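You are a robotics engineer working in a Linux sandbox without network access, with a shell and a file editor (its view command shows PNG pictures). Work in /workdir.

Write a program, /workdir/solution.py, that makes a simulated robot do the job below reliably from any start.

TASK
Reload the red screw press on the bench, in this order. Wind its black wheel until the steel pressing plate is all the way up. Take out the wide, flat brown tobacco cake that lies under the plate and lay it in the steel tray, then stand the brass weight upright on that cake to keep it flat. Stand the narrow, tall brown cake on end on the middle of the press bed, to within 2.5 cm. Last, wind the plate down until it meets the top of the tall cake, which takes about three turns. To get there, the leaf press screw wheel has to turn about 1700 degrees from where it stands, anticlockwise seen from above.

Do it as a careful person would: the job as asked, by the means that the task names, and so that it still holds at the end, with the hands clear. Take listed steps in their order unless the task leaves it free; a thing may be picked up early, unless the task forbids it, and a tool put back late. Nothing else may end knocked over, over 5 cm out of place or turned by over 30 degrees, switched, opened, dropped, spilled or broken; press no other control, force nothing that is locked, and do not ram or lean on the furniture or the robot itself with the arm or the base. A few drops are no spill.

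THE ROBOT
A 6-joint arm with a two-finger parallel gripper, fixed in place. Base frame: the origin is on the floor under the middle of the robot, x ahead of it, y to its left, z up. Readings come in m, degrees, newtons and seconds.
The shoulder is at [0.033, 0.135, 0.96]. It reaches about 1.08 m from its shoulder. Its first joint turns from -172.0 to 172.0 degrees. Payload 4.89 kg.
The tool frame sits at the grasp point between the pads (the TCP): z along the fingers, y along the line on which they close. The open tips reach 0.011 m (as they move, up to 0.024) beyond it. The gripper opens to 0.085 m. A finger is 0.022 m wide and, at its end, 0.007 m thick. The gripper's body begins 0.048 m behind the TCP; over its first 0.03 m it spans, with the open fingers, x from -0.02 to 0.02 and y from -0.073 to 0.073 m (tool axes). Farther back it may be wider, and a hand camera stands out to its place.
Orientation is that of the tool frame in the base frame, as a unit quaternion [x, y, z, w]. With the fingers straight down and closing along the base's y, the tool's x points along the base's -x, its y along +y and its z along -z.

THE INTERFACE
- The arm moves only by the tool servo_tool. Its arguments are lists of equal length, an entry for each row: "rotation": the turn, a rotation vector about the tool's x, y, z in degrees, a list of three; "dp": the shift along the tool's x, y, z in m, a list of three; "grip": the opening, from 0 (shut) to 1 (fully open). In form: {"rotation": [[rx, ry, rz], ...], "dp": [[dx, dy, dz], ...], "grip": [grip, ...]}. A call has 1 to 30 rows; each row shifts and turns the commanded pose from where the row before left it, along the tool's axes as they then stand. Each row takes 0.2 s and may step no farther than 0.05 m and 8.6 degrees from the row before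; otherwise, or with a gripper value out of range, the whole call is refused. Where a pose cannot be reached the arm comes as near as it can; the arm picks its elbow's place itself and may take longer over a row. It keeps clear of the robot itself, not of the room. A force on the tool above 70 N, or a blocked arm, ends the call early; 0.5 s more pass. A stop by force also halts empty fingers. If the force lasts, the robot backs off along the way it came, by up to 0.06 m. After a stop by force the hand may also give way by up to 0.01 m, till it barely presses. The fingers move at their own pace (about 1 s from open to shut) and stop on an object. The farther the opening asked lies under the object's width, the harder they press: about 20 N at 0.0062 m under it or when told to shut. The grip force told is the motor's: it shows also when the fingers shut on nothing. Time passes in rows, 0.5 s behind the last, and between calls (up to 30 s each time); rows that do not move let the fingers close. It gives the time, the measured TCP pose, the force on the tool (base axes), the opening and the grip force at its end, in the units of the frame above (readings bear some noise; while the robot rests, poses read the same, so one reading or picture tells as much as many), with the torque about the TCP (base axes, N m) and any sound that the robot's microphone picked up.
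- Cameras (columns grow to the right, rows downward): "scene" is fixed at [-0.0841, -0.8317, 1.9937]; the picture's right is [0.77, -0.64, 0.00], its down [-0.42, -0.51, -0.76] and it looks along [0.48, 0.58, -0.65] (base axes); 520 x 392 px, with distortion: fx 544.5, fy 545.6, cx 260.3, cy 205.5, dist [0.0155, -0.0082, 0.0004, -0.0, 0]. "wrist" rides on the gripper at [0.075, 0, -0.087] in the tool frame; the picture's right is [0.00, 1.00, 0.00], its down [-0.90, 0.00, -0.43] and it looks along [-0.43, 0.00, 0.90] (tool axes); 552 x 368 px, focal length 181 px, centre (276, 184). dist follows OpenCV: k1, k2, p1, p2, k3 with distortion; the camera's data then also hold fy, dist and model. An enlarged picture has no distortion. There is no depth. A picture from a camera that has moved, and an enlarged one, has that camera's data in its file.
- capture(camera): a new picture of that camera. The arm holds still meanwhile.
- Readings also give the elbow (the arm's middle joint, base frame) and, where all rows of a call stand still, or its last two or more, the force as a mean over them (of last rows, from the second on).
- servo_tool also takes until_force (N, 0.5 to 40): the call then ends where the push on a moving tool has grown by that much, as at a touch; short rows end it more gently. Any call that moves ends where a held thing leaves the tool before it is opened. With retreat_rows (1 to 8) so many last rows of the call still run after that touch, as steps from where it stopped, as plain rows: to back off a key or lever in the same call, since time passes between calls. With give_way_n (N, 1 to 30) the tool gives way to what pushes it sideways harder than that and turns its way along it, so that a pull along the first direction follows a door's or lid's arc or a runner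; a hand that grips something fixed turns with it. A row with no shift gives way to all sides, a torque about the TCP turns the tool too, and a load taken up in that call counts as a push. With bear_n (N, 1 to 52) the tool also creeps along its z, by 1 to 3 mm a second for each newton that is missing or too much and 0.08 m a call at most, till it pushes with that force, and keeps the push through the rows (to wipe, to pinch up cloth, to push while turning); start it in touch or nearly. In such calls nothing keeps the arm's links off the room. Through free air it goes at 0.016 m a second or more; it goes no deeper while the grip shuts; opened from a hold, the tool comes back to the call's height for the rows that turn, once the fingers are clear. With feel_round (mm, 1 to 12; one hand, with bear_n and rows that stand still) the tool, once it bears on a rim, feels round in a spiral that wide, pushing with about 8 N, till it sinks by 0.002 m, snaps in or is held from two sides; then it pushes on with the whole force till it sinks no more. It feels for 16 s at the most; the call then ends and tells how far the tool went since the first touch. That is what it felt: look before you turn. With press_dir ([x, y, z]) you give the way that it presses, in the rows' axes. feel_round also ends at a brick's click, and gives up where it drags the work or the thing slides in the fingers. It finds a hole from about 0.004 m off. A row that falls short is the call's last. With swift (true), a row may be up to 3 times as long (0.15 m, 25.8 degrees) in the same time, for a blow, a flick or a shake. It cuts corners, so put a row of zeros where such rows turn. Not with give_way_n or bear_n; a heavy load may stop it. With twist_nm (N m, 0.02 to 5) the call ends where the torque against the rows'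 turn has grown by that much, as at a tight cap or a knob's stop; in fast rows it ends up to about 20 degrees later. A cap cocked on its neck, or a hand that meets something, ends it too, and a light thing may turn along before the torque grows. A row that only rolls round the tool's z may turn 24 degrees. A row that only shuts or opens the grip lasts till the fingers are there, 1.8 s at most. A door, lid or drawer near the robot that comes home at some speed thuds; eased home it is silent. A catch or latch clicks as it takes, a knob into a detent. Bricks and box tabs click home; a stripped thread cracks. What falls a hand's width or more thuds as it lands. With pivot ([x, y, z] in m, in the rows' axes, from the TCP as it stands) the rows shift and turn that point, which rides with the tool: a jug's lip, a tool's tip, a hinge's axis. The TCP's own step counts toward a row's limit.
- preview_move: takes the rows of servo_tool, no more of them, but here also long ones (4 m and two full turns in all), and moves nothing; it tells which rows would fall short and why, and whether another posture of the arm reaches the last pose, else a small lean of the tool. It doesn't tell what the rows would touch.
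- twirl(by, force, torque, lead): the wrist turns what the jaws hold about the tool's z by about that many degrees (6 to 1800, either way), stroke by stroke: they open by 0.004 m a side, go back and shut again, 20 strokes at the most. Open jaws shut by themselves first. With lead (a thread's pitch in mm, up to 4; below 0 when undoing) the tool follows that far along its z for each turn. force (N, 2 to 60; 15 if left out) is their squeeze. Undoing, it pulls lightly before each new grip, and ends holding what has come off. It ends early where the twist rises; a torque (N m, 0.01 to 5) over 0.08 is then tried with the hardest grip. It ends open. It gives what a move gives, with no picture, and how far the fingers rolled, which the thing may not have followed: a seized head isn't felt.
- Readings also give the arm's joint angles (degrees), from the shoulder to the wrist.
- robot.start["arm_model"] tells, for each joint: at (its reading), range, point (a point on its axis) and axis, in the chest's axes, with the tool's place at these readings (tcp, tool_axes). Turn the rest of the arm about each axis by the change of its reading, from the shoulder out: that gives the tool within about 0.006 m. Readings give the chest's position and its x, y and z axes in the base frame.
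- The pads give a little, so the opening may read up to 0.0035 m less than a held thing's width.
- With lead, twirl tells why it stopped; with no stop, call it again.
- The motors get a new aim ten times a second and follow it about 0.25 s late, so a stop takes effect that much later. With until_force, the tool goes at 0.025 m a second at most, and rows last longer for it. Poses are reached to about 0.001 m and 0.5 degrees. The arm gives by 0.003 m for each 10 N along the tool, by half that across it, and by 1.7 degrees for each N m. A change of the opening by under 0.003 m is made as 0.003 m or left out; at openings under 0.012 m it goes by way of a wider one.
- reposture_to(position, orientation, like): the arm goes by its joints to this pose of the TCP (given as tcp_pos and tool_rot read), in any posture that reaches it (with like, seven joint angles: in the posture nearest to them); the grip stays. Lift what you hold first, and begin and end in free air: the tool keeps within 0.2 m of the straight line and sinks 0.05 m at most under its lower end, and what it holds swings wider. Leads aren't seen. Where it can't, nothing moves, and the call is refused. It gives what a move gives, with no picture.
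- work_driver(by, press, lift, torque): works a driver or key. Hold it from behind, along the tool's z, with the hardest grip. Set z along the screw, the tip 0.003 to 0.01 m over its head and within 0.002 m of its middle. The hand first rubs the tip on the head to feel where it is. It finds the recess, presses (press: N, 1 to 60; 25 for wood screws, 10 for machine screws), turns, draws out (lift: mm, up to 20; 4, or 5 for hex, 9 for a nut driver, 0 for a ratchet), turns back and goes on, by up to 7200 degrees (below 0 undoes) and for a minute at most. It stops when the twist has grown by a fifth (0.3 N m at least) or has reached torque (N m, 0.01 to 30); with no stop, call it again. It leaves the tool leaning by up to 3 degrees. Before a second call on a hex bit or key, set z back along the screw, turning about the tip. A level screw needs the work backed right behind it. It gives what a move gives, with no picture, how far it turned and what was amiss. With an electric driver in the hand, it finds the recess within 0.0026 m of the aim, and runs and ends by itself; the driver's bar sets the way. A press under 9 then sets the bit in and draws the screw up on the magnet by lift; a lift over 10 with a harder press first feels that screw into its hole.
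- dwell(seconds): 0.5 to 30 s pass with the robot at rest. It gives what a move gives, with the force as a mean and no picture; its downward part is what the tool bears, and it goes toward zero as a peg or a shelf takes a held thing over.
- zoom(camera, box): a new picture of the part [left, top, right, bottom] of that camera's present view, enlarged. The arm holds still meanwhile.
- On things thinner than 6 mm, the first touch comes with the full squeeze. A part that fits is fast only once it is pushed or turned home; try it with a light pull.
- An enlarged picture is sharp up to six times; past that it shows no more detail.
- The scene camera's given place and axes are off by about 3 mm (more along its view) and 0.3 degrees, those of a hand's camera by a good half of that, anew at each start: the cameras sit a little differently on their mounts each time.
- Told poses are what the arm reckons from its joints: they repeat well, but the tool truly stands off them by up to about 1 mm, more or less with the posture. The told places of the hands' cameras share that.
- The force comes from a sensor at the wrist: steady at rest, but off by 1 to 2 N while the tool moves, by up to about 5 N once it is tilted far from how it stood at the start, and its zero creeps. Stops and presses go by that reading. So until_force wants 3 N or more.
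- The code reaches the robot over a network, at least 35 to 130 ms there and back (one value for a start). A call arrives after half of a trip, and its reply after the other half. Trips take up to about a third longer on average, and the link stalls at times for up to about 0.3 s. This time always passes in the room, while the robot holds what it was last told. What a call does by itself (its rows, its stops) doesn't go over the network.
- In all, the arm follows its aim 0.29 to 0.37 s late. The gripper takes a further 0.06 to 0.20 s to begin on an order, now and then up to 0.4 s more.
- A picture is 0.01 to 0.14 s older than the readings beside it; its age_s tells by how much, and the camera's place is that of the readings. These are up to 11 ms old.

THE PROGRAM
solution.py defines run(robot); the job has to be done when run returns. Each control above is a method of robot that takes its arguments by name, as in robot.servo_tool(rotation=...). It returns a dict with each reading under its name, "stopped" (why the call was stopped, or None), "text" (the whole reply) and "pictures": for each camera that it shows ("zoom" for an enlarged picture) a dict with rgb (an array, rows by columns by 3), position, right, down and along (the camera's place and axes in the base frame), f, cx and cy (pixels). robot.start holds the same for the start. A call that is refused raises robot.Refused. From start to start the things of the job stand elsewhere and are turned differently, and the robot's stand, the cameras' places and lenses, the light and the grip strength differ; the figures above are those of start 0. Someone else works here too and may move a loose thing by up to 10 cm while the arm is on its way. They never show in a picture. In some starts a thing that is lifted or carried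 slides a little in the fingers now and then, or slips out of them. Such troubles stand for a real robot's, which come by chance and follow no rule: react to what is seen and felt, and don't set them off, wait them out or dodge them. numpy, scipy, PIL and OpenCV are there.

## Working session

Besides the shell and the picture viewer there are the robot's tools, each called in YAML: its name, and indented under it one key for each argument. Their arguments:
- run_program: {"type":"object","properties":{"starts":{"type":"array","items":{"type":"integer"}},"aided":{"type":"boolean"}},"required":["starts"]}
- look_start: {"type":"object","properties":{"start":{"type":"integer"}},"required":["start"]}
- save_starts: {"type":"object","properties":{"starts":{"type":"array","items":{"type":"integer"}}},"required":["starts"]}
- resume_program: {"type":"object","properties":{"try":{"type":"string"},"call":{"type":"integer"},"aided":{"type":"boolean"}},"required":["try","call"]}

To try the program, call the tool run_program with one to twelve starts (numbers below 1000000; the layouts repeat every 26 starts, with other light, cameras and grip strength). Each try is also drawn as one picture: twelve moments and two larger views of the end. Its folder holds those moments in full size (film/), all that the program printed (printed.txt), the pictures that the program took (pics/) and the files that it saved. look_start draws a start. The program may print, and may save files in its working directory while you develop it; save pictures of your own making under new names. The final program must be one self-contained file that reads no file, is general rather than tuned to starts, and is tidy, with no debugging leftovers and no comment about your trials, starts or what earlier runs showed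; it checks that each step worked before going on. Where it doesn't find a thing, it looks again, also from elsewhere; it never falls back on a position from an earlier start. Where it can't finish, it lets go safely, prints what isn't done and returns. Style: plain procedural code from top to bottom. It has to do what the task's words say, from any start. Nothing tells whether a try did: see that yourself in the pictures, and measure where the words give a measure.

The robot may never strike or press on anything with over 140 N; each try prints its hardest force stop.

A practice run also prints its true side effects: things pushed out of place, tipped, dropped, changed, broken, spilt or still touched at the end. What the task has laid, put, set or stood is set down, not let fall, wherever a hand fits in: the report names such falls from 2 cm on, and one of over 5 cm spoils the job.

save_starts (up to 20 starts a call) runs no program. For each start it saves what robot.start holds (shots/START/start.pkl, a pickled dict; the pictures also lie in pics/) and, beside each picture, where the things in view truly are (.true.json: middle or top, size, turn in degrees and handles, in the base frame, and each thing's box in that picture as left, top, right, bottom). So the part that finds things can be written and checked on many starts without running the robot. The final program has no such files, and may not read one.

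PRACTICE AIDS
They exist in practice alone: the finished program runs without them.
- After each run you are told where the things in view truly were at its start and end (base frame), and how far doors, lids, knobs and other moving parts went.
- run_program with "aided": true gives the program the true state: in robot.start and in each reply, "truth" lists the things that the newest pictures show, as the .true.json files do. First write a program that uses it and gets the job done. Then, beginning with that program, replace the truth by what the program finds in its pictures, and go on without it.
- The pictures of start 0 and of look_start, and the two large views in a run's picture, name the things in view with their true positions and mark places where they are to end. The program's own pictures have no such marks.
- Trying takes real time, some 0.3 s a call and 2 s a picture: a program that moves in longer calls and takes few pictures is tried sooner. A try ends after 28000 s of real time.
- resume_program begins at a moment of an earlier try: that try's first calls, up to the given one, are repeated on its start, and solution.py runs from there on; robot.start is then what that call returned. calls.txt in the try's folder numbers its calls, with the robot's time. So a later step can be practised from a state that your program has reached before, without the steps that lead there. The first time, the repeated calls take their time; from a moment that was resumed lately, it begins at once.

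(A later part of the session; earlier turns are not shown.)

View /workdir/pics/sc0.png

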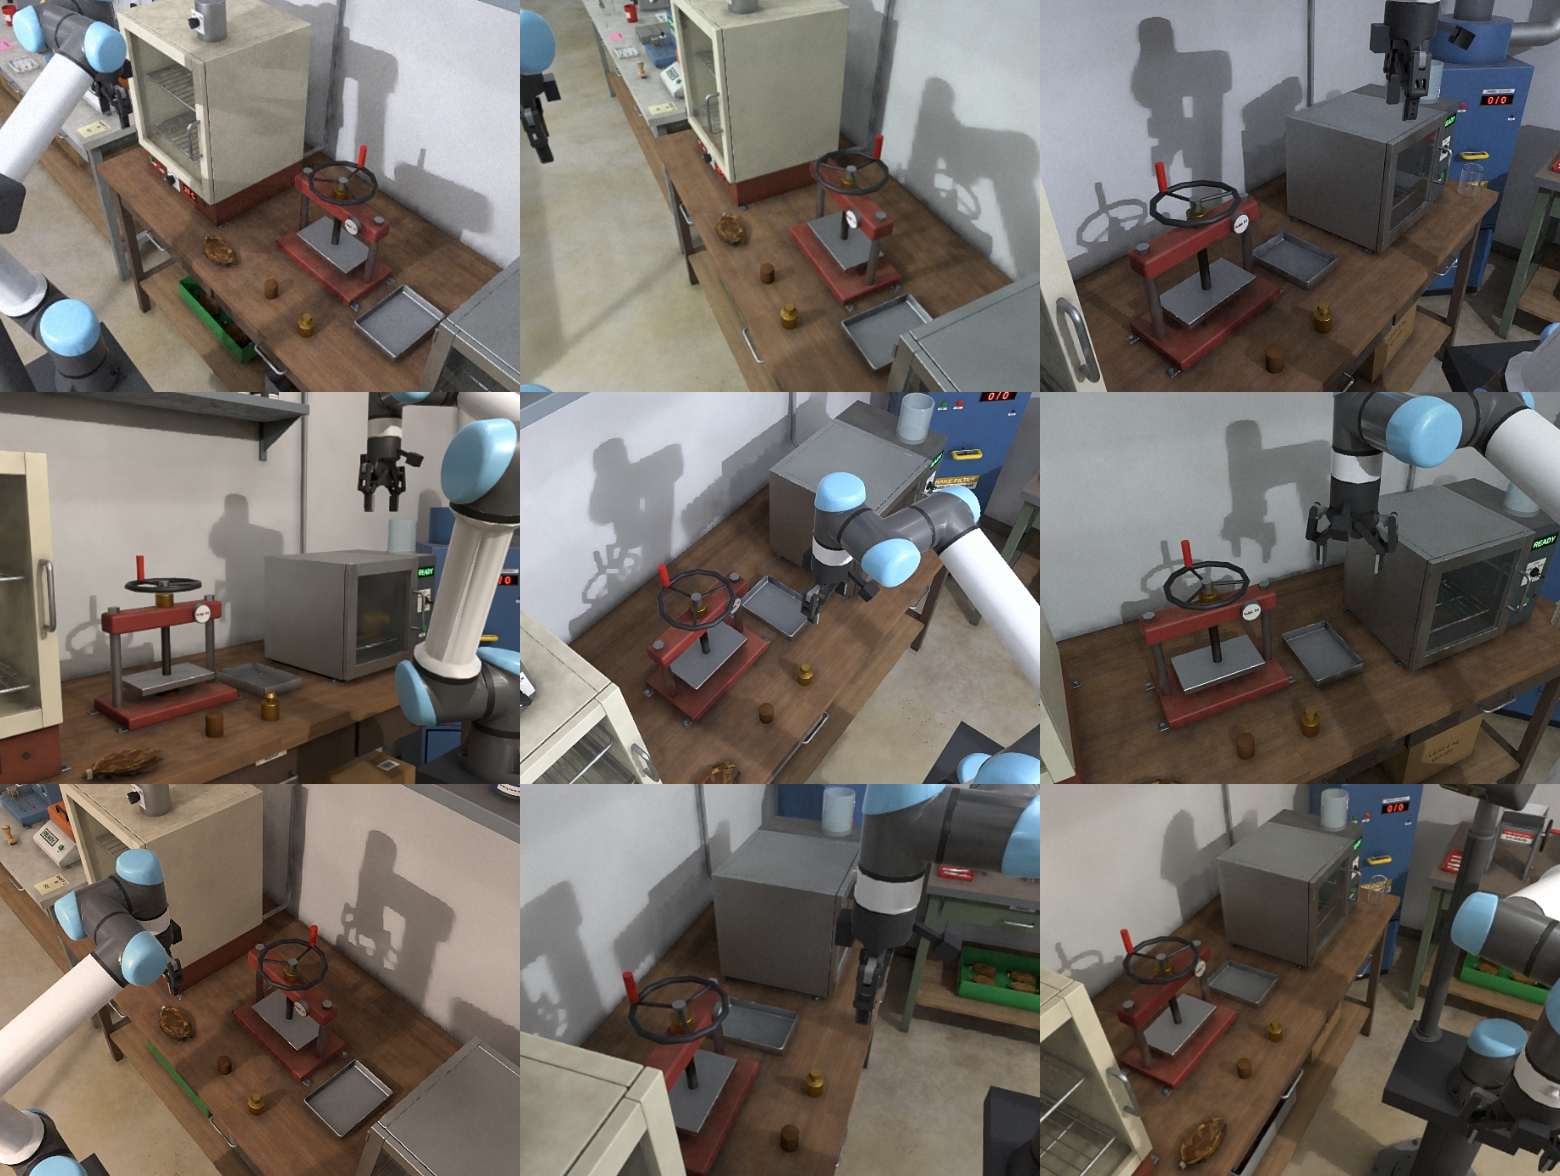

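View /workdir/pics/sc9.png

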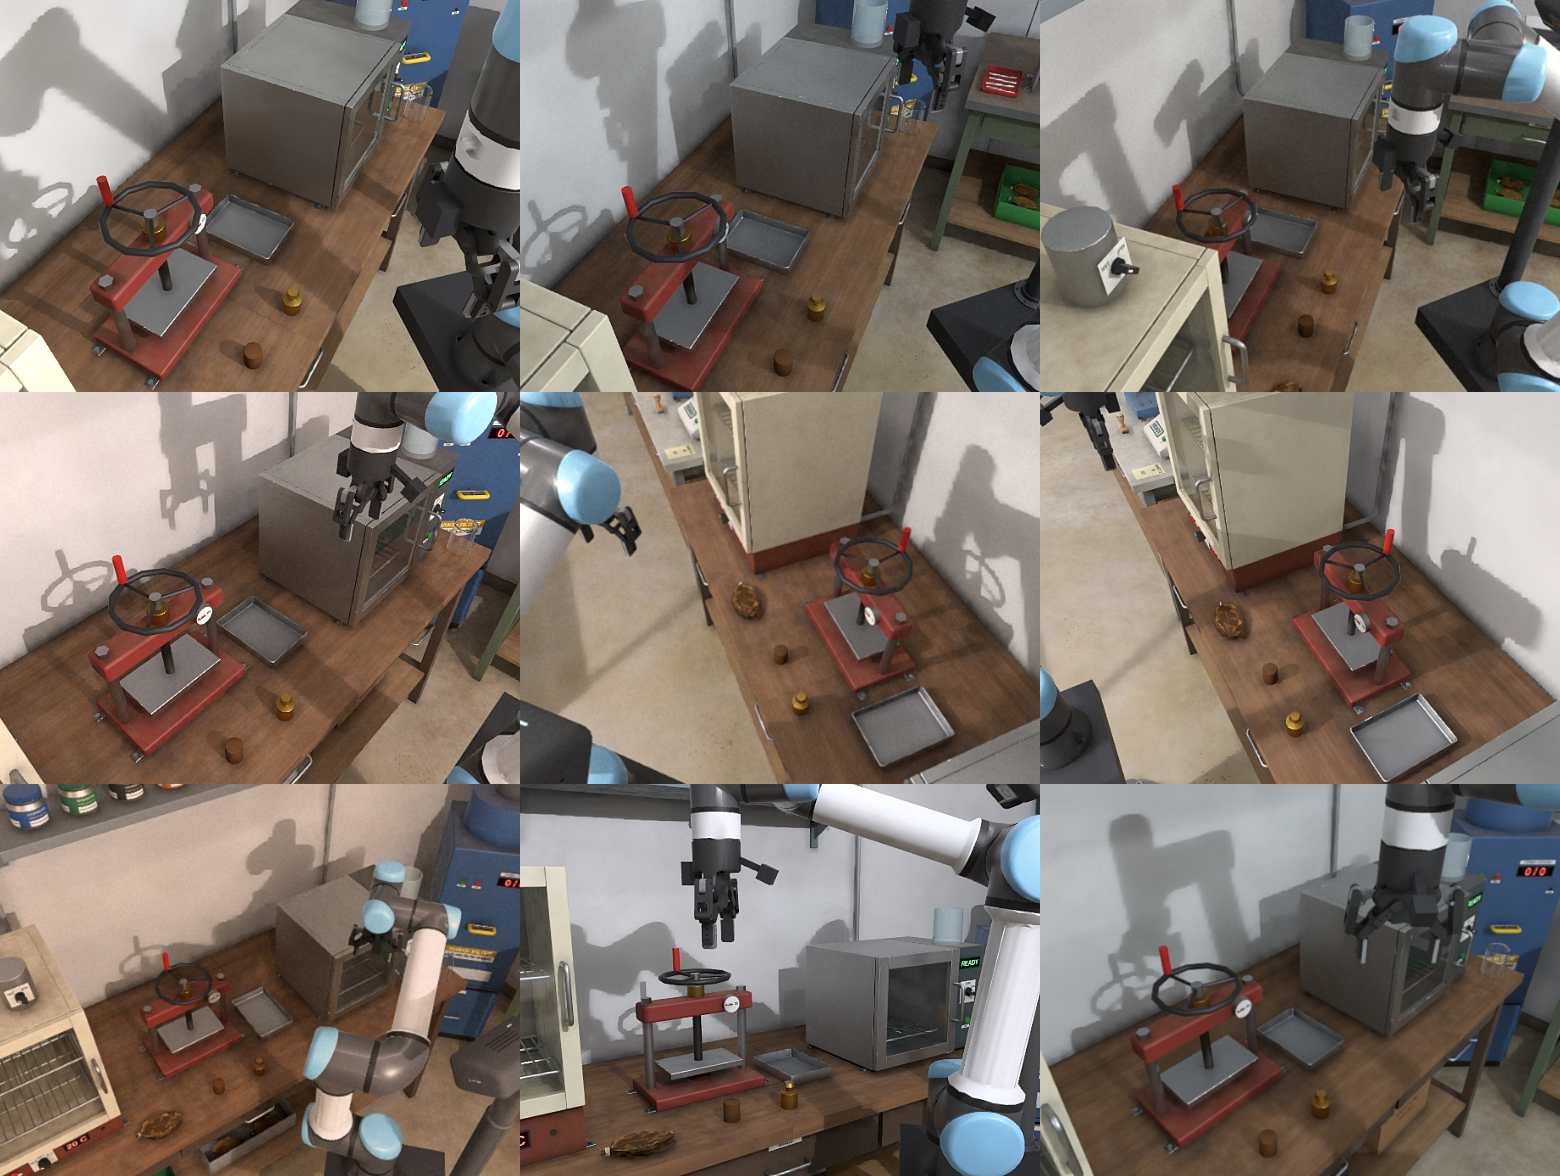

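View /workdir/pics/sc18.png

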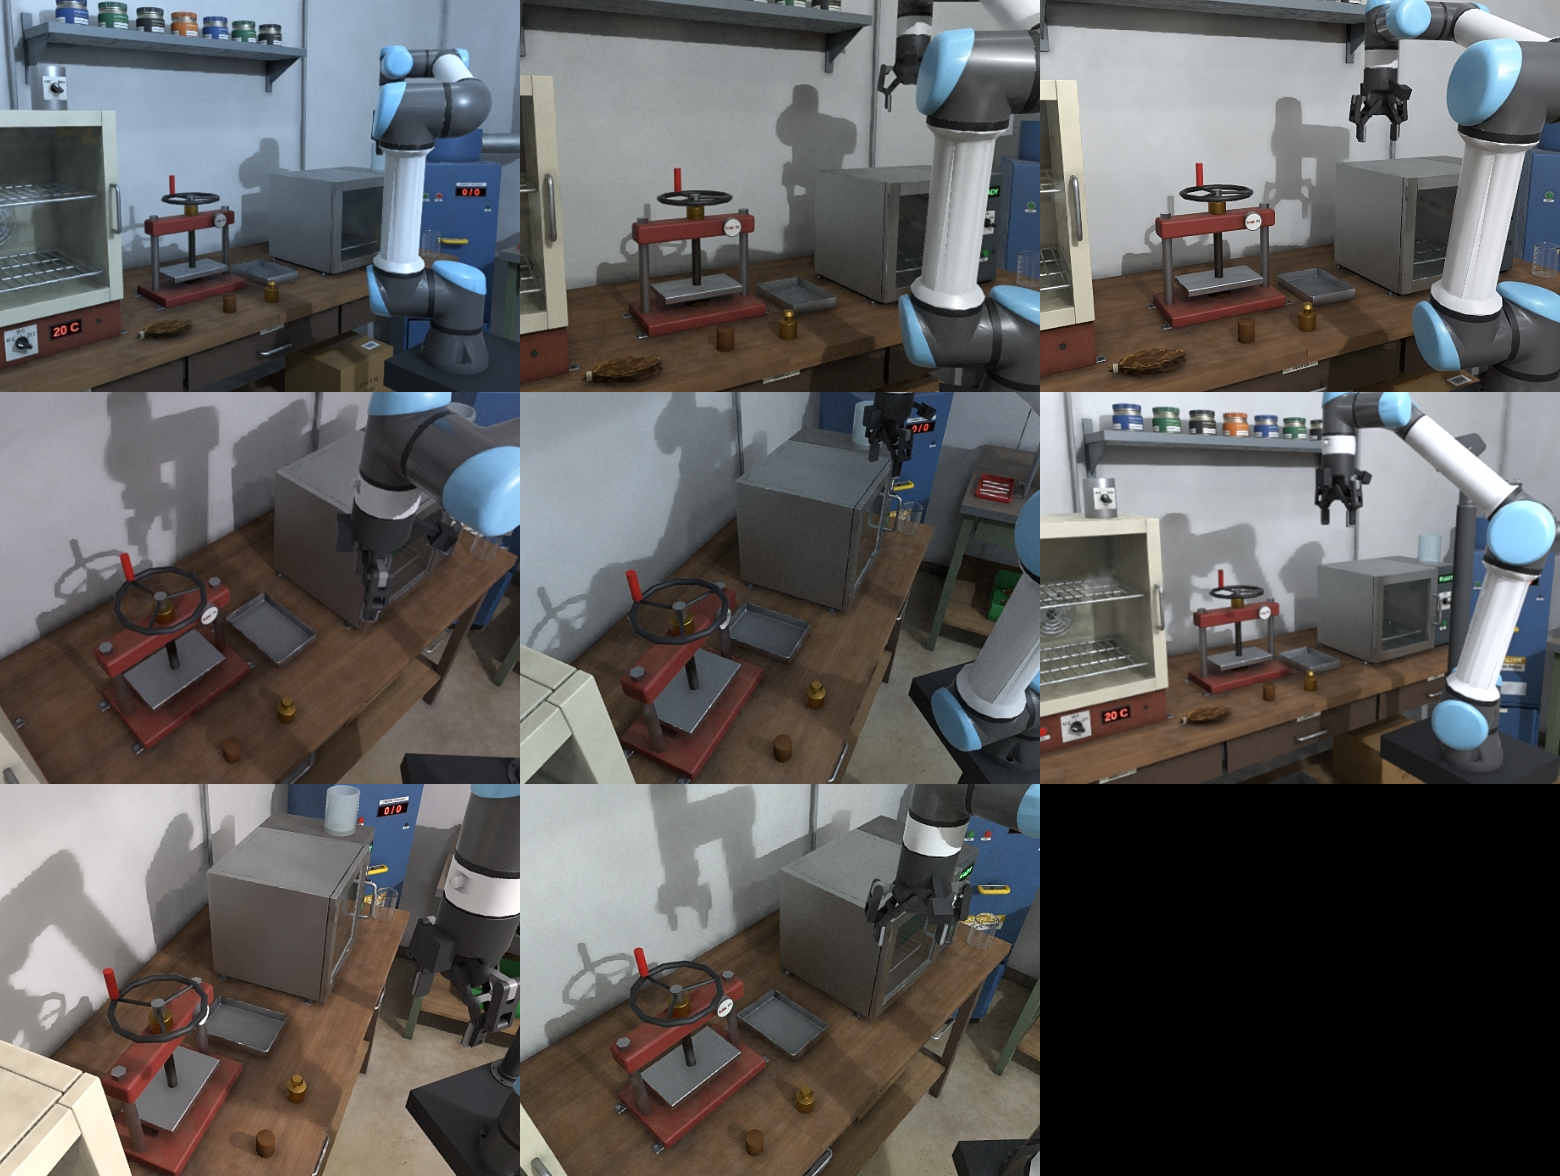

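```bash
cd /workdir; cat > solution.py <<'E'
import numpy as np, pickle
def proj(p,X):
    d=np.asarray(X)-p['position']; z=d@p['along']
    return p['cx']+p['f']*(d@p['right'])/z, p['cy']+p['f']*(d@p['down'])/z
def run(robot):
    s=robot.start
    print(s.keys()); print(s['truth'])
    tr=s['truth']
    w=[t for t in tr if 'wheel' in t['name']][0]
    P=np.array(w['pivot'])
    p=s['pictures']['scene']
    out=[]
    for z,h in [(0.99,0.25),(1.11,0.12),(0.88,0.16)]:
        u,v=proj(p,[P[0],P[1],z]); d=np.linalg.norm(P-p['position']); r=p['f']*h/d
        r=robot.zoom(camera='scene',box=[int(u-r),int(v-r*0.8),int(u+r),int(v+r*0.8)])
        print(r['text']); print({k:(v if k!='rgb' else v.shape) for k,v in r['pictures']['zoom'].items()}, r['pictures'].keys())
        out.append(r)
    pickle.dump(out,open('z.pkl','wb'))
E
```

```text
(no output)
```

run_program:
  starts: [16,4]
  aided: true

```text
start 16: the program ran to its end; ended at 0 s after 3 calls; force stops 0; side effects: none; picture: runs/003_start16/film.png
truly, at the start (base frame, m): leaf press screw wheel middle [0.686, -0.288, 1.119], turned to 1700.0 degrees (shut 0.0, open 2240.0); pressed tobacco cake middle [0.679, -0.283, 0.862], turned 45.0 degrees; parts tray top [0.467, -0.453, 0.824], turned 135.0 degrees; test weight middle [0.424, -0.212, 0.851], turned 45.0 degrees; pressed tobacco cake middle [0.537, -0.113, 0.842], turned 45.0 degrees; leaf press bed top [0.679, -0.283, 0.85], turned -135.0 degrees
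truly, at the end (base frame, m): leaf press screw wheel middle [0.686, -0.288, 1.119], turned to 1700.0 degrees (shut 0.0, open 2240.0); pressed tobacco cake middle [0.679, -0.283, 0.862], turned 45.0 degrees; parts tray top [0.467, -0.453, 0.824], turned 135.0 degrees; test weight middle [0.424, -0.212, 0.851], turned 45.0 degrees; pressed tobacco cake middle [0.537, -0.113, 0.842], turned 45.0 degrees; leaf press bed top [0.679, -0.283, 0.85], turned -135.0 degrees
truly, parts that move: leaf press screw wheel turns from 0 (shut) to 2240 (open) degrees: 1700 at the start, 1700 to 1700 on the way, 1700 at the end
dict_keys(['stopped', 'text', 'time_s', 'tcp_pos', 'tool_rot', 'contact_force', 'ft_torque', 'finger_gap', 'grip_force', 'joint angles', 'elbow', 'chest position', 'chest axes', 'truth', 'pictures', 'arm_model'])
[{'name': 'leaf press screw wheel', 'centre': [0.686, -0.288, 1.119], 'handles': [[0.748, -0.332, 1.154]], 'moves': 'turns', 'axis': [0.0, 0.0, -1.0], 'pivot': [0.679, -0.283, 1.096], 'now': 1700.0, 'shut_open': [0.0, 2240.0]}, {'name': 'pressed tobacco cake', 'centre': [0.679, -0.283, 0.862], 'size': [0.06, 0.06, 0.024], 'yaw': 45.0, 'tilt': 0, 'foot_top_z': [0.85, 0.874]}, {'name': 'parts tray', 'top': [0.467, -0.453, 0.824], 'size': [0.194, 0.134], 'yaw': 135.0}, {'name': 'test weight', 'centre': [0.424, -0.212, 0.851], 'size': [0.042, 0.042, 0.061], 'yaw': 45.0, 'tilt': 0, 'foot_top_z': [0.82, 0.881]}, {'name': 'pressed tobacco cake', 'centre': [0.537, -0.113, 0.842], 'size': [0.038, 0.038, 0.045], 'yaw': 45.0, 'tilt': 0, 'foot_top_z': [0.82, 0.865]}, {'name': 'leaf press bed', 'top': [0.679, -0.283, 0.85], 'size': [0.2, 0.15], 'yaw': -135.0}]
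2.52 times; it has an f, cx and cy of its own
{'position': array([0.1834, 0.9931, 1.3592]), 'right': array([-0.9774, -0.2112,  0.    ]), 'down': array([-0.0414,  0.1915, -0.9806]), 'along': array([ 0.2071, -0.9585, -0.196 ]), 'f': 1371.2, 'cx': 471.8, 'cy': 101.6, 'age_s': 0.052, 'rgb': (392, 520, 3)} dict_keys(['zoom'])
5.23 times; it has an f, cx and cy of its own
{'position': array([0.1834, 0.9931, 1.3592]), 'right': array([-0.9774, -0.2112,  0.    ]), 'down': array([-0.0414,  0.1915, -0.9806]), 'along': array([ 0.2071, -0.9585, -0.196 ]), 'f': 2849.1, 'cx': 705.8, 'cy': 242.6, 'age_s': 0.043, 'rgb': (392, 520, 3)} dict_keys(['zoom'])
3.93 times; it has an f, cx and cy of its own
{'position': array([0.1834, 0.9931, 1.3592]), 'right': array([-0.9774, -0.2112,  0.    ]), 'down': array([-0.0414,  0.1915, -0.9806]), 'along': array([ 0.2071, -0.9585, -0.196 ]), 'f': 2139.2, 'cx': 584.8, 'cy': -111.6, 'age_s': 0.033, 'rgb': (392, 520, 3)} dict_keys(['zoom'])

start 4: the program ran to its end; ended at 0 s after 3 calls; force stops 0; side effects: none; picture: runs/003_start4/film.png
truly, at the start (base frame, m): leaf press screw wheel middle [0.789, 0.082, 1.119], turned to 1700.0 degrees (shut 0.0, open 2240.0); parts tray top [0.75, -0.19, 0.824], turned -180.0 degrees; test weight middle [0.55, -0.05, 0.851], turned 90.0 degrees; pressed tobacco cake middle [0.56, 0.1, 0.842], turned 90.0 degrees
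truly, at the end (base frame, m): leaf press screw wheel middle [0.789, 0.082, 1.119], turned to 1700.0 degrees (shut 0.0, open 2240.0); parts tray top [0.75, -0.19, 0.824], turned -180.0 degrees; test weight middle [0.55, -0.05, 0.851], turned 90.0 degrees; pressed tobacco cake middle [0.56, 0.1, 0.842], turned 90.0 degrees; leaf press needle middle [0.736, 0.008, 1.042], turned to -0.0 degrees (shut 0.0, open 180.0)
truly, parts that move: leaf press screw wheel turns from 0 (shut) to 2240 (open) degrees: 1700 at the start, 1700 to 1700 on the way, 1700 at the end; leaf press needle turns from 0 (shut) to 180 (open) degrees: -0 at the start, -0 to -0 on the way, -0 at the end
dict_keys(['stopped', 'text', 'time_s', 'tcp_pos', 'tool_rot', 'contact_force', 'ft_torque', 'finger_gap', 'grip_force', 'joint angles', 'elbow', 'chest position', 'chest axes', 'truth', 'pictures', 'arm_model'])
[{'name': 'leaf press screw wheel', 'centre': [0.789, 0.082, 1.119], 'handles': [[0.864, 0.095, 1.154]], 'moves': 'turns', 'axis': [0.0, 0.0, -1.0], 'pivot': [0.78, 0.08, 1.096], 'now': 1700.0, 'shut_open': [0.0, 2240.0]}, {'name': 'parts tray', 'top': [0.75, -0.19, 0.824], 'size': [0.194, 0.134], 'yaw': -180.0}, {'name': 'test weight', 'centre': [0.55, -0.05, 0.851], 'size': [0.042, 0.042, 0.061], 'yaw': 90.0, 'tilt': 0, 'foot_top_z': [0.82, 0.881]}, {'name': 'pressed tobacco cake', 'centre': [0.56, 0.1, 0.842], 'size': [0.038, 0.038, 0.045], 'yaw': 90.0, 'tilt': 0, 'foot_top_z': [0.82, 0.865]}]
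2.34 times; it has an f, cx and cy of its own
{'position': array([0.1429, 0.5855, 2.1037]), 'right': array([-0.7835, -0.6214,  0.    ]), 'down': array([-0.484 ,  0.6102, -0.6272]), 'along': array([ 0.3898, -0.4914, -0.7788]), 'f': 1273.0, 'cx': 433.3, 'cy': 120.0, 'age_s': 0.079, 'rgb': (392, 520, 3)} dict_keys(['zoom'])
4.84 times; it has an f, cx and cy of its own
{'position': array([0.1429, 0.5855, 2.1037]), 'right': array([-0.7835, -0.6214,  0.    ]), 'down': array([-0.484 ,  0.6102, -0.6272]), 'along': array([ 0.3898, -0.4914, -0.7788]), 'f': 2637.7, 'cx': 646.2, 'cy': 186.1, 'age_s': 0.086, 'rgb': (392, 520, 3)} dict_keys(['zoom'])
3.67 times; it has an f, cx and cy of its own
{'position': array([0.1429, 0.5855, 2.1037]), 'right': array([-0.7835, -0.6214,  0.    ]), 'down': array([-0.484 ,  0.6102, -0.6272]), 'along': array([ 0.3898, -0.4914, -0.7788]), 'f': 1997.0, 'cx': 515.6, 'cy': -9.1, 'age_s': 0.072, 'rgb': (392, 520, 3)} dict_keys(['zoom'])
```

```bash
cd /workdir; ls -R runs | head -50; cat runs/003_start16/calls.txt; python3 -c "
from PIL import Image
import glob
W=Image.new('RGB',(520*3,392*2))
for j,s in enumerate([16,4]):
    for i,f in enumerate(sorted(glob.glob(f'runs/003_start{s}/pics/*zoom*.png'))):
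        W.paste(Image.open(f),(i*520,j*392))
W.save('pics/z.png')
"
```

```text
runs:
003_start16
003_start4

runs/003_start16:
calls.txt
film
film.png
pics
printed.txt
solution.py
z.pkl

runs/003_start16/film:
00_0s.png
01_0s.png
02_0s.png
03_0s.png
04_0s.png
05_0s.png
06_0s.png
07_0s.png
08_0s.png
09_0s.png
10_0s.png
11_0s.png

runs/003_start16/pics:
000_scene.json
000_scene.png
000_wrist.json
000_wrist.png
001_zoom.json
001_zoom.png
002_zoom.json
002_zoom.png
003_zoom.json
003_zoom.png

runs/003_start4:
calls.txt
film
film.png
pics
printed.txt
solution.py
z.pkl

runs/003_start4/film:
00_0s.png
1 0.1 s zoom
2 0.2 s zoom
3 0.3 s zoom
```

View /workdir/pics/z.png

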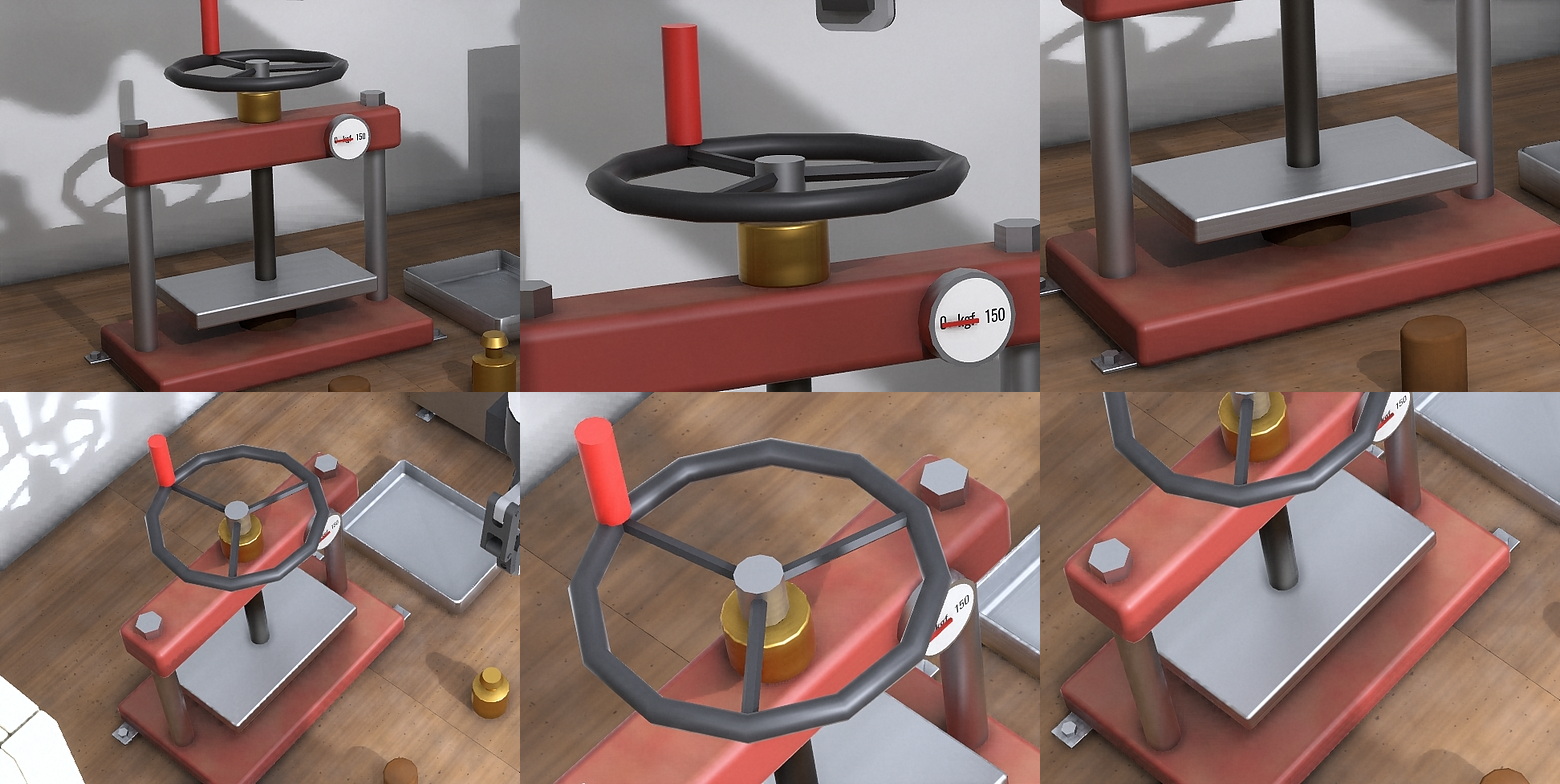

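```bash
cd /workdir; mkdir -p dev; cat > dev/lib.py <<'E'
import numpy as np, json, pickle, cv2
from PIL import Image
np.set_printoptions(precision=4,suppress=True,linewidth=200)
def loadpic(path):
    d=json.load(open(path[:-4]+'.json'))
    for k in ('position','right','down','along'): d[k]=np.array(d[k],float)
    d['rgb']=np.array(Image.open(path).convert('RGB'))
    return d
def Rz(deg):
    a=np.radians(deg);c,s=np.cos(a),np.sin(a)
    return np.array([[c,-s,0],[s,c,0],[0,0,1.]])
def ray(p,u,v):
    d=p['along']+p['right']*(u-p['cx'])/p['f']+p['down']*(v-p['cy'])/p.get('fy',p['f'])
    return d/np.linalg.norm(d)
def proj(p,X):
    d=np.asarray(X,float)-p['position']; z=d@p['along']
    return np.stack([p['cx']+p['f']*(d@p['right'])/z, p['cy']+p.get('fy',p['f'])*(d@p['down'])/z],-1)
def local(p,o,yaw):
    q=dict(p);R=Rz(-yaw)
    q['position']=R@(p['position']-np.array([o[0],o[1],0]))
    for k in ('right','down','along'): q[k]=R@p[k]
    return q
def tri(obs):
    A=np.zeros((3,3));b=np.zeros(3)
    for p,u,v in obs:
        d=ray(p,u,v);M=np.eye(3)-np.outer(d,d);A+=M;b+=M@p['position']
    X=np.linalg.solve(A,b)
    return X,[float(np.round(np.linalg.norm(proj(p,X)-[u,v]),1)) for p,u,v in obs]
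def onz(p,u,v,z):
    d=ray(p,u,v);return p['position']+d*(z-p['position'][2])/d[2]
def truth(s):
    seen={}
    for c in ['scene','wrist']:
        for t in json.load(open(f'/workdir/shots/{s%26}/pics/000_{c}.true.json'))['things']:
            seen.setdefault(t['name'],t)
    o=np.array(seen['leaf press screw wheel']['pivot'][:2]); yaw=(seen['test weight']['yaw']-90+180)%360-180
    return o,yaw
E
cat > dev/m1.py <<'E'
from lib import *
A=[local(loadpic(f'/workdir/runs/003_start16/pics/00{i}_zoom.png'),*truth(16)) for i in (1,2,3)]
B=[local(loadpic(f'/workdir/runs/003_start4/pics/00{i}_zoom.png'),*truth(4)) for i in (1,2,3)]
def t(name,ia,a,ib,b):
    print(name,*tri([(A[ia],a[0]-520*ia,a[1]),(B[ib],b[0]-520*ib,b[1]-392)]))
t('handle top',1,(679,27),1,(594,431))
t('handle base',1,(685,142),1,(613,514))
t('hub top',1,(780,160),1,(758,574))
t('plate front left top',2,(1196,221),2,(1250,720))
t('plate front right top',2,(1476,161),2,(1436,535))
t('plate rear left top',2,(1131,165),0,(178,673))
t('boltL',0,(134,123),0,(148,622))
t('boltR',0,(372,93),0,(325,462))
t('base FL top',2,(1140,328),0,(222,781))
t('base FR top',0,(433,318),0,(406,618))
t('weight top',0,(494,334),0,(491,675))
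t('gauge',1,(970,316),0,(331,530))
for s in range(26): print(s,truth(s), Rz(-truth(s)[1])@np.array([*-truth(s)[0],0]))
E
cd dev; python3 m1.py
```

```text
handle top [0.0868 0.0183 1.185 ] [9.3, 9.8]
handle base [0.0859 0.0189 1.1268] [11.2, 11.6]
hub top [0.0039 0.0033 1.1279] [10.7, 10.8]
plate front left top [-0.0554  0.1006  0.899 ] [9.1, 8.2]
plate front right top [-0.0577 -0.0937  0.9024] [9.9, 9.0]
plate rear left top [0.0385 0.1021 0.91  ] [0.7, 0.5]
boltL [0.0051 0.1324 1.0804] [5.6, 5.5]
boltR [ 0.0058 -0.1271  1.0818] [5.4, 5.4]
base FL top [-0.0588  0.1404  0.8393] [9.1, 5.1]
base FR top [-0.0896 -0.1423  0.8571] [6.5, 5.7]
weight top [-0.2252 -0.1274  0.886 ] [7.6, 6.4]
gauge [-0.0414 -0.0767  1.0501] [6.4, 2.9]
0 (array([ 0.78, -0.12]), 0.0) [-0.78  0.12  0.  ]
1 (array([0.83, 0.23]), 0.0) [-0.83 -0.23  0.  ]
2 (array([ 0.679, -0.354]), -45.0) [-0.7304 -0.2298  0.    ]
3 (array([0.73, 0.33]), 0.0) [-0.73 -0.33  0.  ]
4 (array([0.78, 0.08]), 0.0) [-0.78 -0.08  0.  ]
5 (array([0.318, 0.714]), 45.0) [-0.7297 -0.28    0.    ]
6 (array([0.78, 0.08]), 0.0) [-0.78 -0.08  0.  ]
7 (array([0.78, 0.08]), 0.0) [-0.78 -0.08  0.  ]
8 (array([ 0.28, -0.78]), -90.0) [-0.78 -0.28  0.  ]
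9 (array([ 0.679, -0.283]), -45.0) [-0.6802 -0.28    0.    ]
10 (array([ 0.679, -0.354]), -45.0) [-0.7304 -0.2298  0.    ]
11 (array([ 0.608, -0.424]), -45.0) [-0.7297 -0.1301  0.    ]
12 (array([0.73, 0.33]), 0.0) [-0.73 -0.33  0.  ]
13 (array([ 0.679, -0.354]), -45.0) [-0.7304 -0.2298  0.    ]
14 (array([ 0.78, -0.12]), 0.0) [-0.78  0.12  0.  ]
15 (array([0.389, 0.643]), 45.0) [-0.7297 -0.1796  0.    ]
16 (array([ 0.679, -0.283]), -45.0) [-0.6802 -0.28    0.    ]
17 (array([0.424, 0.679]), 45.0) [-0.7799 -0.1803  0.    ]
18 (array([0.83, 0.23]), 0.0) [-0.83 -0.23  0.  ]
19 (array([0.318, 0.714]), 45.0) [-0.7297 -0.28    0.    ]
20 (array([0.73, 0.33]), 0.0) [-0.73 -0.33  0.  ]
21 (array([ 0.679, -0.354]), -45.0) [-0.7304 -0.2298  0.    ]
22 (array([ 0.679, -0.283]), -45.0) [-0.6802 -0.28    0.    ]
23 (array([ 0.28, -0.78]), -90.0) [-0.78 -0.28  0.  ]
24 (array([ 0.679, -0.354]), -45.0) [-0.7304 -0.2298  0.    ]
25 (array([0.318, 0.714]), 45.0) [-0.7297 -0.28    0.    ]
```

```bash
cd /workdir; cat > dev/base.py <<'E'
import numpy as np, pickle, cv2
from scipy.spatial.transform import Rotation as Rot
np.set_printoptions(precision=4,suppress=True,linewidth=200)
S={}
def note(r):
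    if 'tcp_pos' in r: S['r']=r
    return r
def pose():
    return np.array(S['r']['tcp_pos']),Rot.from_quat(S['r']['tool_rot']).as_matrix()
def aim(yaw,dip):
    a,d=np.radians(yaw),np.radians(dip)
    z=np.array([np.cos(a)*np.cos(d),np.sin(a)*np.cos(d),-np.sin(d)])
    y=np.array([np.sin(a),-np.cos(a),0])
    return np.column_stack([np.cross(y,z),y,z])
def fk(q,m=None):
    m=m or S['model']
    R=np.eye(3);t=np.zeros(3);pts=[];axs=[]
    for a,at,p,ax in zip(q,m['at'],m['point'],m['axis']):
        p=np.array(p);ax=np.array(ax)
        pts.append(R@p+t);axs.append(R@ax)
        Q=Rot.from_rotvec(ax*np.radians(a-at)).as_matrix()
        t=t+R@(p-Q@p);R=R@Q
    c=S['chest']
    return R@np.array(m['tcp'])+t+c,R@np.array(m['tool_axes']).T,np.array(pts)+c,np.array(axs)
def ik(p,R,seed):
    q=np.array(seed,float);rg=np.array(S['model']['range'])
    for i in range(80):
        p0,R0,pts,axs=fk(q)
        e=np.r_[p-p0,0.3*Rot.from_matrix(R@R0.T).as_rotvec()]
        if np.linalg.norm(e)<2e-4: return q,True
        J=np.vstack([np.cross(axs,p0-pts).T,0.3*axs.T])
        d=np.degrees(J.T@np.linalg.solve(J@J.T+1e-4*np.eye(6),e))
        q=np.clip(q+d*min(1,20/np.abs(d).max()),rg[:,0],rg[:,1])
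    return q,False
def flipseed(p):
    return [np.degrees(np.arctan2(p[1],p[0]-0.06))-15,0,0,100,-10,-90,0]
def follow(robot,poses,grip=None,**kw):
    if grip is not None: S['grip']=grip
    for k in range(0,len(poses),30):
        p,R=pose();rot=[];dp=[]
        for p1,R1 in poses[k:k+30]:
            dp.append((R.T@(p1-p)).tolist());rot.append(Rot.from_matrix(R.T@R1).as_rotvec(degrees=True).tolist());p,R=p1,R1
        r=note(robot.servo_tool(rotation=rot,dp=dp,grip=[S['grip']]*len(dp),**kw))
        if r['stopped']: break
    return r
def move(robot,p1,R1=None,step=0.03,grip=None,**kw):
    p,R=pose();p1=np.array(p1,float)
    if R1 is None:R1=R
    w=Rot.from_matrix(R.T@R1).as_rotvec()
    n=int(max(1,np.ceil(np.linalg.norm(p1-p)/step),np.ceil(np.degrees(np.linalg.norm(w))/7)))
    r=follow(robot,[(p+(p1-p)*k/n,R@Rot.from_rotvec(w*k/n).as_matrix()) for k in range(1,n+1)],grip,**kw)
    p,R=pose()
    print('move',p1,'err mm',np.round((p-p1)*1000,1),'deg %.2f'%np.degrees(Rot.from_matrix(R.T@R1).magnitude()),show(r))
    return r
def show(r):
    return f"t={r['time_s']} F={r['contact_force']} T={r['ft_torque']} gap={r['finger_gap']} gf={r['grip_force']} q={r['joint angles']} stop={r['stopped']}"
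def setgrip(robot,gap):
    S['grip']=float(np.clip(gap/0.085,0,1))
    r=note(robot.servo_tool(rotation=[[0,0,0]],dp=[[0,0,0]],grip=[S['grip']]))
    print('grip',gap,show(r));return r
def init(robot):
    s=robot.start;note(s);S['grip']=1.0
    S['model']=s.get('arm_model');S['chest']=np.array(s['chest position'])
def pj(p,X):
    d=np.asarray(X)-p['position']; z=d@p['along']
    return p['cx']+p['f']*(d@p['right'])/z, p['cy']+p['f']*(d@p['down'])/z
def zoomat(robot,X,h):
    p=S['scene'];u,v=pj(p,X);r=p['f']*h/np.linalg.norm(np.array(X)-p['position'])
    return robot.zoom(camera='scene',box=[int(max(0,u-r)),int(max(0,v-r*0.75)),int(min(520,u+r)),int(min(392,v+r*0.75))])
E
cat > dev/e1.py <<'E'
def run(robot):
    init(robot);S['scene']=robot.start['pictures']['scene']
    tr=robot.start['truth']
    w=[t for t in tr if 'wheel' in t['name']][0]
    P=np.array(w['pivot']);H=np.array(w['handles'][0])
    az=np.degrees(np.arctan2(P[1],P[0]-0.06))
    R=aim(az,20);u=np.array([np.cos(np.radians(az)),np.sin(np.radians(az)),0])
    p=P-u*0.25;p[2]=1.27
    q,ok=ik(p,R,flipseed(p));print(q,ok)
    r=note(robot.reposture_to(position=p.tolist(),orientation=Rot.from_matrix(R).as_quat().tolist(),like=q.tolist()))
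    print(r['text'],r['pictures'].keys())
    robot.capture(camera='wrist');robot.capture(camera='scene')
    G=np.r_[H[:2],1.162]
    r=move(robot,G-R[:,2]*0.08,R,grip=0.6)
    print(r['text'],r['pictures'].keys())
    robot.capture(camera='wrist')
    move(robot,G,R,step=0.01)
    setgrip(robot,0.0)
    robot.capture(camera='wrist')
    zoomat(robot,G-u*0.1,0.25)
    a0=np.arctan2(*(H-P)[1::-1])
    for k in range(12):
        angs=a0+np.radians(k*30+np.arange(1,5)*7.5)
        r=follow(robot,[(np.r_[P[:2]+0.085*np.array([np.cos(a),np.sin(a)]),G[2]],R) for a in angs])
        print(k,show(r),r['tcp_pos'],[t.get('now') for t in r.get('truth',[]) if 'wheel' in t['name']])
        if r['stopped']:break
        if k%3==2: robot.capture(camera='wrist')
    zoomat(robot,P-[0,0,0.1],0.25)
E
cat dev/base.py dev/e1.py > solution.py
```

```text
(no output)
```

run_program:
  starts: [16]
  aided: true

```text
start 16: the program ran to its end; ended at 30 s after 26 calls; force stops 0; side effects: leafpress screw is still touched; picture: runs/004_start16/film.png
truly, at the start (base frame, m): leaf press screw wheel middle [0.686, -0.288, 1.119], turned to 1700.0 degrees (shut 0.0, open 2240.0); pressed tobacco cake middle [0.679, -0.283, 0.862], turned 45.0 degrees; parts tray top [0.467, -0.453, 0.824], turned 135.0 degrees; test weight middle [0.424, -0.212, 0.851], turned 45.0 degrees; pressed tobacco cake middle [0.537, -0.113, 0.842], turned 45.0 degrees; leaf press bed top [0.679, -0.283, 0.85], turned -135.0 degrees
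truly, at the end (base frame, m): leaf press screw wheel middle [0.686, -0.288, 1.119], turned to 1340.6 degrees (shut 0.0, open 2240.0); pressed tobacco cake middle [0.679, -0.283, 0.862], turned 45.0 degrees; parts tray top [0.467, -0.453, 0.824], turned 135.0 degrees; test weight middle [0.424, -0.212, 0.851], turned 45.0 degrees; pressed tobacco cake middle [0.537, -0.113, 0.842], turned 45.0 degrees; leaf press bed top [0.679, -0.283, 0.85], turned -135.0 degrees; leaf press needle middle [0.597, -0.303, 1.042], turned to -0.0 degrees (shut 0.0, open 180.0); leaf press platen middle [0.679, -0.283, 0.906], slid to 0.0335 (shut 0.0, open 0.056)
truly, parts that move: leaf press screw wheel turns from 0 (shut) to 2240 (open) degrees: 1700 at the start, 1340.6 to 1700.3 on the way, 1340.6 at the end; leaf press platen slides from 0 (shut) to 56 (open) mm: 42.5 at the start, 33.5 to 42.5 on the way, 33.5 at the end; leaf press needle turns from 0 (shut) to 180 (open) degrees: -0 at the start, -0 to -0 on the way, -0 at the end
.9, -6.8]
elbow: [0.127, -0.0538, 1.3758]
joints allow a turn about the tool's z of: [180.0, -160.0]
chest position: [-0.0003, -0.0001, 0.9601]
chest axes: [[1.0, 0.0, -0.0001], [0.0, 1.0, 0.0], [0.0001, 0.0, 1.0]] dict_keys([])
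move [ 0.748 -0.332  1.162] err mm [ 0.1 -0.3 -0.3] deg 0.18 t=9.3 F=[-2.5, 0.5, -4.9] T=[-0.49, -0.66, 0.14] gap=0.0512 gf=0.0 q=[-40.8, 22.5, 0.0, 69.7, -18.4, -74.6, -5.6] stop=None
grip 0.0 t=10.8 F=[-2.5, 0.4, -5.0] T=[-0.54, -0.85, 0.22] gap=0.0172 gf=30.4 q=[-40.8, 22.5, 0.0, 69.7, -18.3, -74.6, -5.6] stop=None
0 t=12.5 F=[-1.3, -4.1, -5.4] T=[-0.52, -0.71, 0.32] gap=0.0177 gf=29.7 q=[-36.5, 22.2, 0.0, 70.0, -18.0, -78.5, -4.2] stop=None [0.7635, -0.2937, 1.1621] [1672.1]
1 t=14.1 F=[-2.4, -5.4, -5.8] T=[-0.58, -0.75, 0.43] gap=0.0177 gf=30.0 q=[-32.6, 18.9, 0.0, 74.6, -16.5, -82.3, -2.8] stop=None [0.7566, -0.2475, 1.162] [1640.0]
2 t=15.6 F=[-2.2, -6.7, -5.2] T=[-0.47, -0.71, 0.3] gap=0.0172 gf=29.7 q=[-30.8, 13.8, 0.0, 81.3, -14.8, -84.2, -2.1] stop=None [0.7289, -0.2144, 1.1624] [1610.8]
3 t=17.3 F=[1.8, -7.0, -4.9] T=[-0.54, -0.63, 0.29] gap=0.0177 gf=29.9 q=[-31.6, 7.9, 0.0, 88.1, -14.4, -83.7, -2.3] stop=None [0.6884, -0.1977, 1.1621] [1582.8]
4 t=18.8 F=[1.5, 3.8, -5.3] T=[-0.52, -0.78, 0.3] gap=0.0177 gf=29.7 q=[-36.1, 1.8, 0.0, 95.0, -13.5, -78.7, -4.1] stop=None [0.6437, -0.2008, 1.162] [1554.8]
5 t=20.3 F=[-4.1, 7.4, -3.9] T=[-0.46, -0.61, 0.26] gap=0.0177 gf=29.6 q=[-43.7, -1.6, 0.0, 98.4, -14.2, -72.0, -6.6] stop=None [0.6063, -0.2329, 1.1623] [1519.9]
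6 t=22.3 F=[-1.5, 4.7, -2.9] T=[-0.43, -0.77, 0.27] gap=0.0177 gf=29.4 q=[-49.8, -0.2, 0.0, 97.0, -15.2, -66.4, -9.2] stop=None [0.595, -0.2756, 1.1626] [1490.2]
7 t=23.8 F=[-1.6, 7.5, -2.6] T=[-0.46, -0.74, 0.38] gap=0.0172 gf=29.2 q=[-53.3, 4.0, 0.0, 92.7, -16.3, -63.0, -10.9] stop=None [0.6013, -0.3174, 1.1622] [1461.2]
8 t=25.4 F=[-1.3, 10.0, -4.6] T=[-0.52, -0.76, 0.2] gap=0.0172 gf=29.8 q=[-52.9, 9.7, 0.0, 86.6, -15.9, -63.7, -10.1] stop=None [0.6291, -0.3519, 1.1621] [1431.1]
9 t=27.0 F=[-6.4, 7.7, -2.6] T=[-0.36, -0.66, 0.27] gap=0.0172 gf=29.8 q=[-50.1, 16.0, 0.0, 78.4, -18.0, -66.2, -9.4] stop=None [0.67, -0.3685, 1.162] [1403.3]
10 t=28.6 F=[-4.2, -5.1, -5.0] T=[-0.25, -0.64, 0.35] gap=0.0172 gf=30.0 q=[-46.0, 20.7, 0.0, 72.2, -18.2, -70.0, -7.6] stop=None [0.7146, -0.3659, 1.1621] [1375.0]
11 t=30.1 F=[4.3, -8.6, -1.4] T=[-0.31, -0.73, 0.28] gap=0.0172 gf=30.0 q=[-40.6, 22.9, 0.0, 69.2, -18.0, -75.2, -5.5] stop=None [0.7515, -0.3345, 1.1618] [1340.7]
```

```bash
cd /workdir; head -c 2500 runs/004_start16/printed.txt; cat > dev/sheet.py <<'E'
import sys,glob
from PIL import Image,ImageDraw
def sheet(files,out,cols=3,scale=1.0):
    w,h=int(552*scale),int(392*scale)
    W=Image.new('RGB',(w*cols,h*((len(files)+cols-1)//cols)))
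    for i,f in enumerate(files):
        im=Image.open(f).convert('RGB');im=im.resize((int(im.width*scale),int(im.height*scale)))
        ImageDraw.Draw(im).text((2,2),'/'.join(f.split('/')[-3::2]),fill=(255,255,0))
        W.paste(im,((i%cols)*w,(i//cols)*h))
    W.save(out)
if __name__=='__main__':
    sheet(sys.argv[3:],'/workdir/pics/s.png',int(sys.argv[1]),float(sys.argv[2]))
E
python3 dev/sheet.py 3 1 $(ls runs/004_start16/pics/*.png | tail -n +3)
```

```text
[-65.7033 -25.4419   0.     100.8202 -40.4116 -51.8178 -16.632 ] True
time_s: 3.7
tcp_pos: [0.4519, -0.1793, 1.2699]
tool_rot: [0.801, -0.173, 0.56, 0.12]
contact_force: [-2.2, 1.0, -4.9]
ft_torque: [-0.47, -0.66, 0.05]
finger_gap: 0.0852
grip_force: 0.1
joint angles: [-65.9, -25.4, 0.0, 100.8, -40.6, -51.4, -16.8]
elbow: [-0.0081, 0.169, 1.344]
chest position: [-0.0004, -0.0, 0.9601]
chest axes: [[1.0, 0.0, 0.0], [0.0, 1.0, 0.0], [0.0, 0.0, 1.0]] dict_keys([])
move [ 0.6796 -0.3007  1.1894] err mm [-0.2 -0.8  1.3] deg 0.49 t=6.6 F=[-2.2, 0.2, -5.6] T=[-0.51, -0.74, 0.17] gap=0.0512 gf=0.0 q=[-43.3, 11.6, 0.0, 79.6, -19.8, -72.9, -6.8] stop=None
time_s: 6.6
tcp_pos: [0.6794, -0.3015, 1.1907]
tool_rot: [0.801, -0.176, 0.558, 0.125]
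contact_force: [-2.2, 0.2, -5.6]
ft_torque: [-0.51, -0.74, 0.17]
finger_gap: 0.0512
grip_force: 0.0
joint angles: [-43.3, 11.6, 0.0, 79.6, -19.8, -72.9, -6.8]
elbow: [0.127, -0.0538, 1.3758]
joints allow a turn about the tool's z of: [180.0, -160.0]
chest position: [-0.0003, -0.0001, 0.9601]
chest axes: [[1.0, 0.0, -0.0001], [0.0, 1.0, 0.0], [0.0001, 0.0, 1.0]] dict_keys([])
move [ 0.748 -0.332  1.162] err mm [ 0.1 -0.3 -0.3] deg 0.18 t=9.3 F=[-2.5, 0.5, -4.9] T=[-0.49, -0.66, 0.14] gap=0.0512 gf=0.0 q=[-40.8, 22.5, 0.0, 69.7, -18.4, -74.6, -5.6] stop=None
grip 0.0 t=10.8 F=[-2.5, 0.4, -5.0] T=[-0.54, -0.85, 0.22] gap=0.0172 gf=30.4 q=[-40.8, 22.5, 0.0, 69.7, -18.3, -74.6, -5.6] stop=None
0 t=12.5 F=[-1.3, -4.1, -5.4] T=[-0.52, -0.71, 0.32] gap=0.0177 gf=29.7 q=[-36.5, 22.2, 0.0, 70.0, -18.0, -78.5, -4.2] stop=None [0.7635, -0.2937, 1.1621] [1672.1]
1 t=14.1 F=[-2.4, -5.4, -5.8] T=[-0.58, -0.75, 0.43] gap=0.0177 gf=30.0 q=[-32.6, 18.9, 0.0, 74.6, -16.5, -82.3, -2.8] stop=None [0.7566, -0.2475, 1.162] [1640.0]
2 t=15.6 F=[-2.2, -6.7, -5.2] T=[-0.47, -0.71, 0.3] gap=0.0172 gf=29.7 q=[-30.8, 13.8, 0.0, 81.3, -14.8, -84.2, -2.1] stop=None [0.7289, -0.2144, 1.1624] [1610.8]
3 t=17.3 F=[1.8, -7.0, -4.9] T=[-0.54, -0.63, 0.29] gap=0.0177 gf=29.9 q=[-31.6, 7.9, 0.0, 88.1, -14.4, -83.7, -2.3] stop=None [0.6884, -0.1977, 1.1621] [1582.8]
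4 t=18.8 F=[1.5, 3.8, -5.3] T=[-0.52, -0.78, 0.3] gap=0.0177 gf=29.7 q=[-36.1, 1.8, 0.0, 95.0, -13.5, -78.7, -4.1] stop=None [0.6437, -0.2008, 1.162] [1554.8]
5 t=20.3 F=[-4.1, 7.4, -3.9] T=[-0.46, -0.61, 0.26] gap=0.0177 gf=29.6 q=[-43.7, -1.6, 0.0, 98.4, -14.2, -72.0, -6.6] stop=None [0.6063, -0.2329, 1.1623] [1519.9]
6 t=22.3 F=[-1.5, 4.7, -2.9] T=[-0.43, -0.77, 0.27] gap=0.0177 gf=29.4 q=[-49.8, -0.2, 
```

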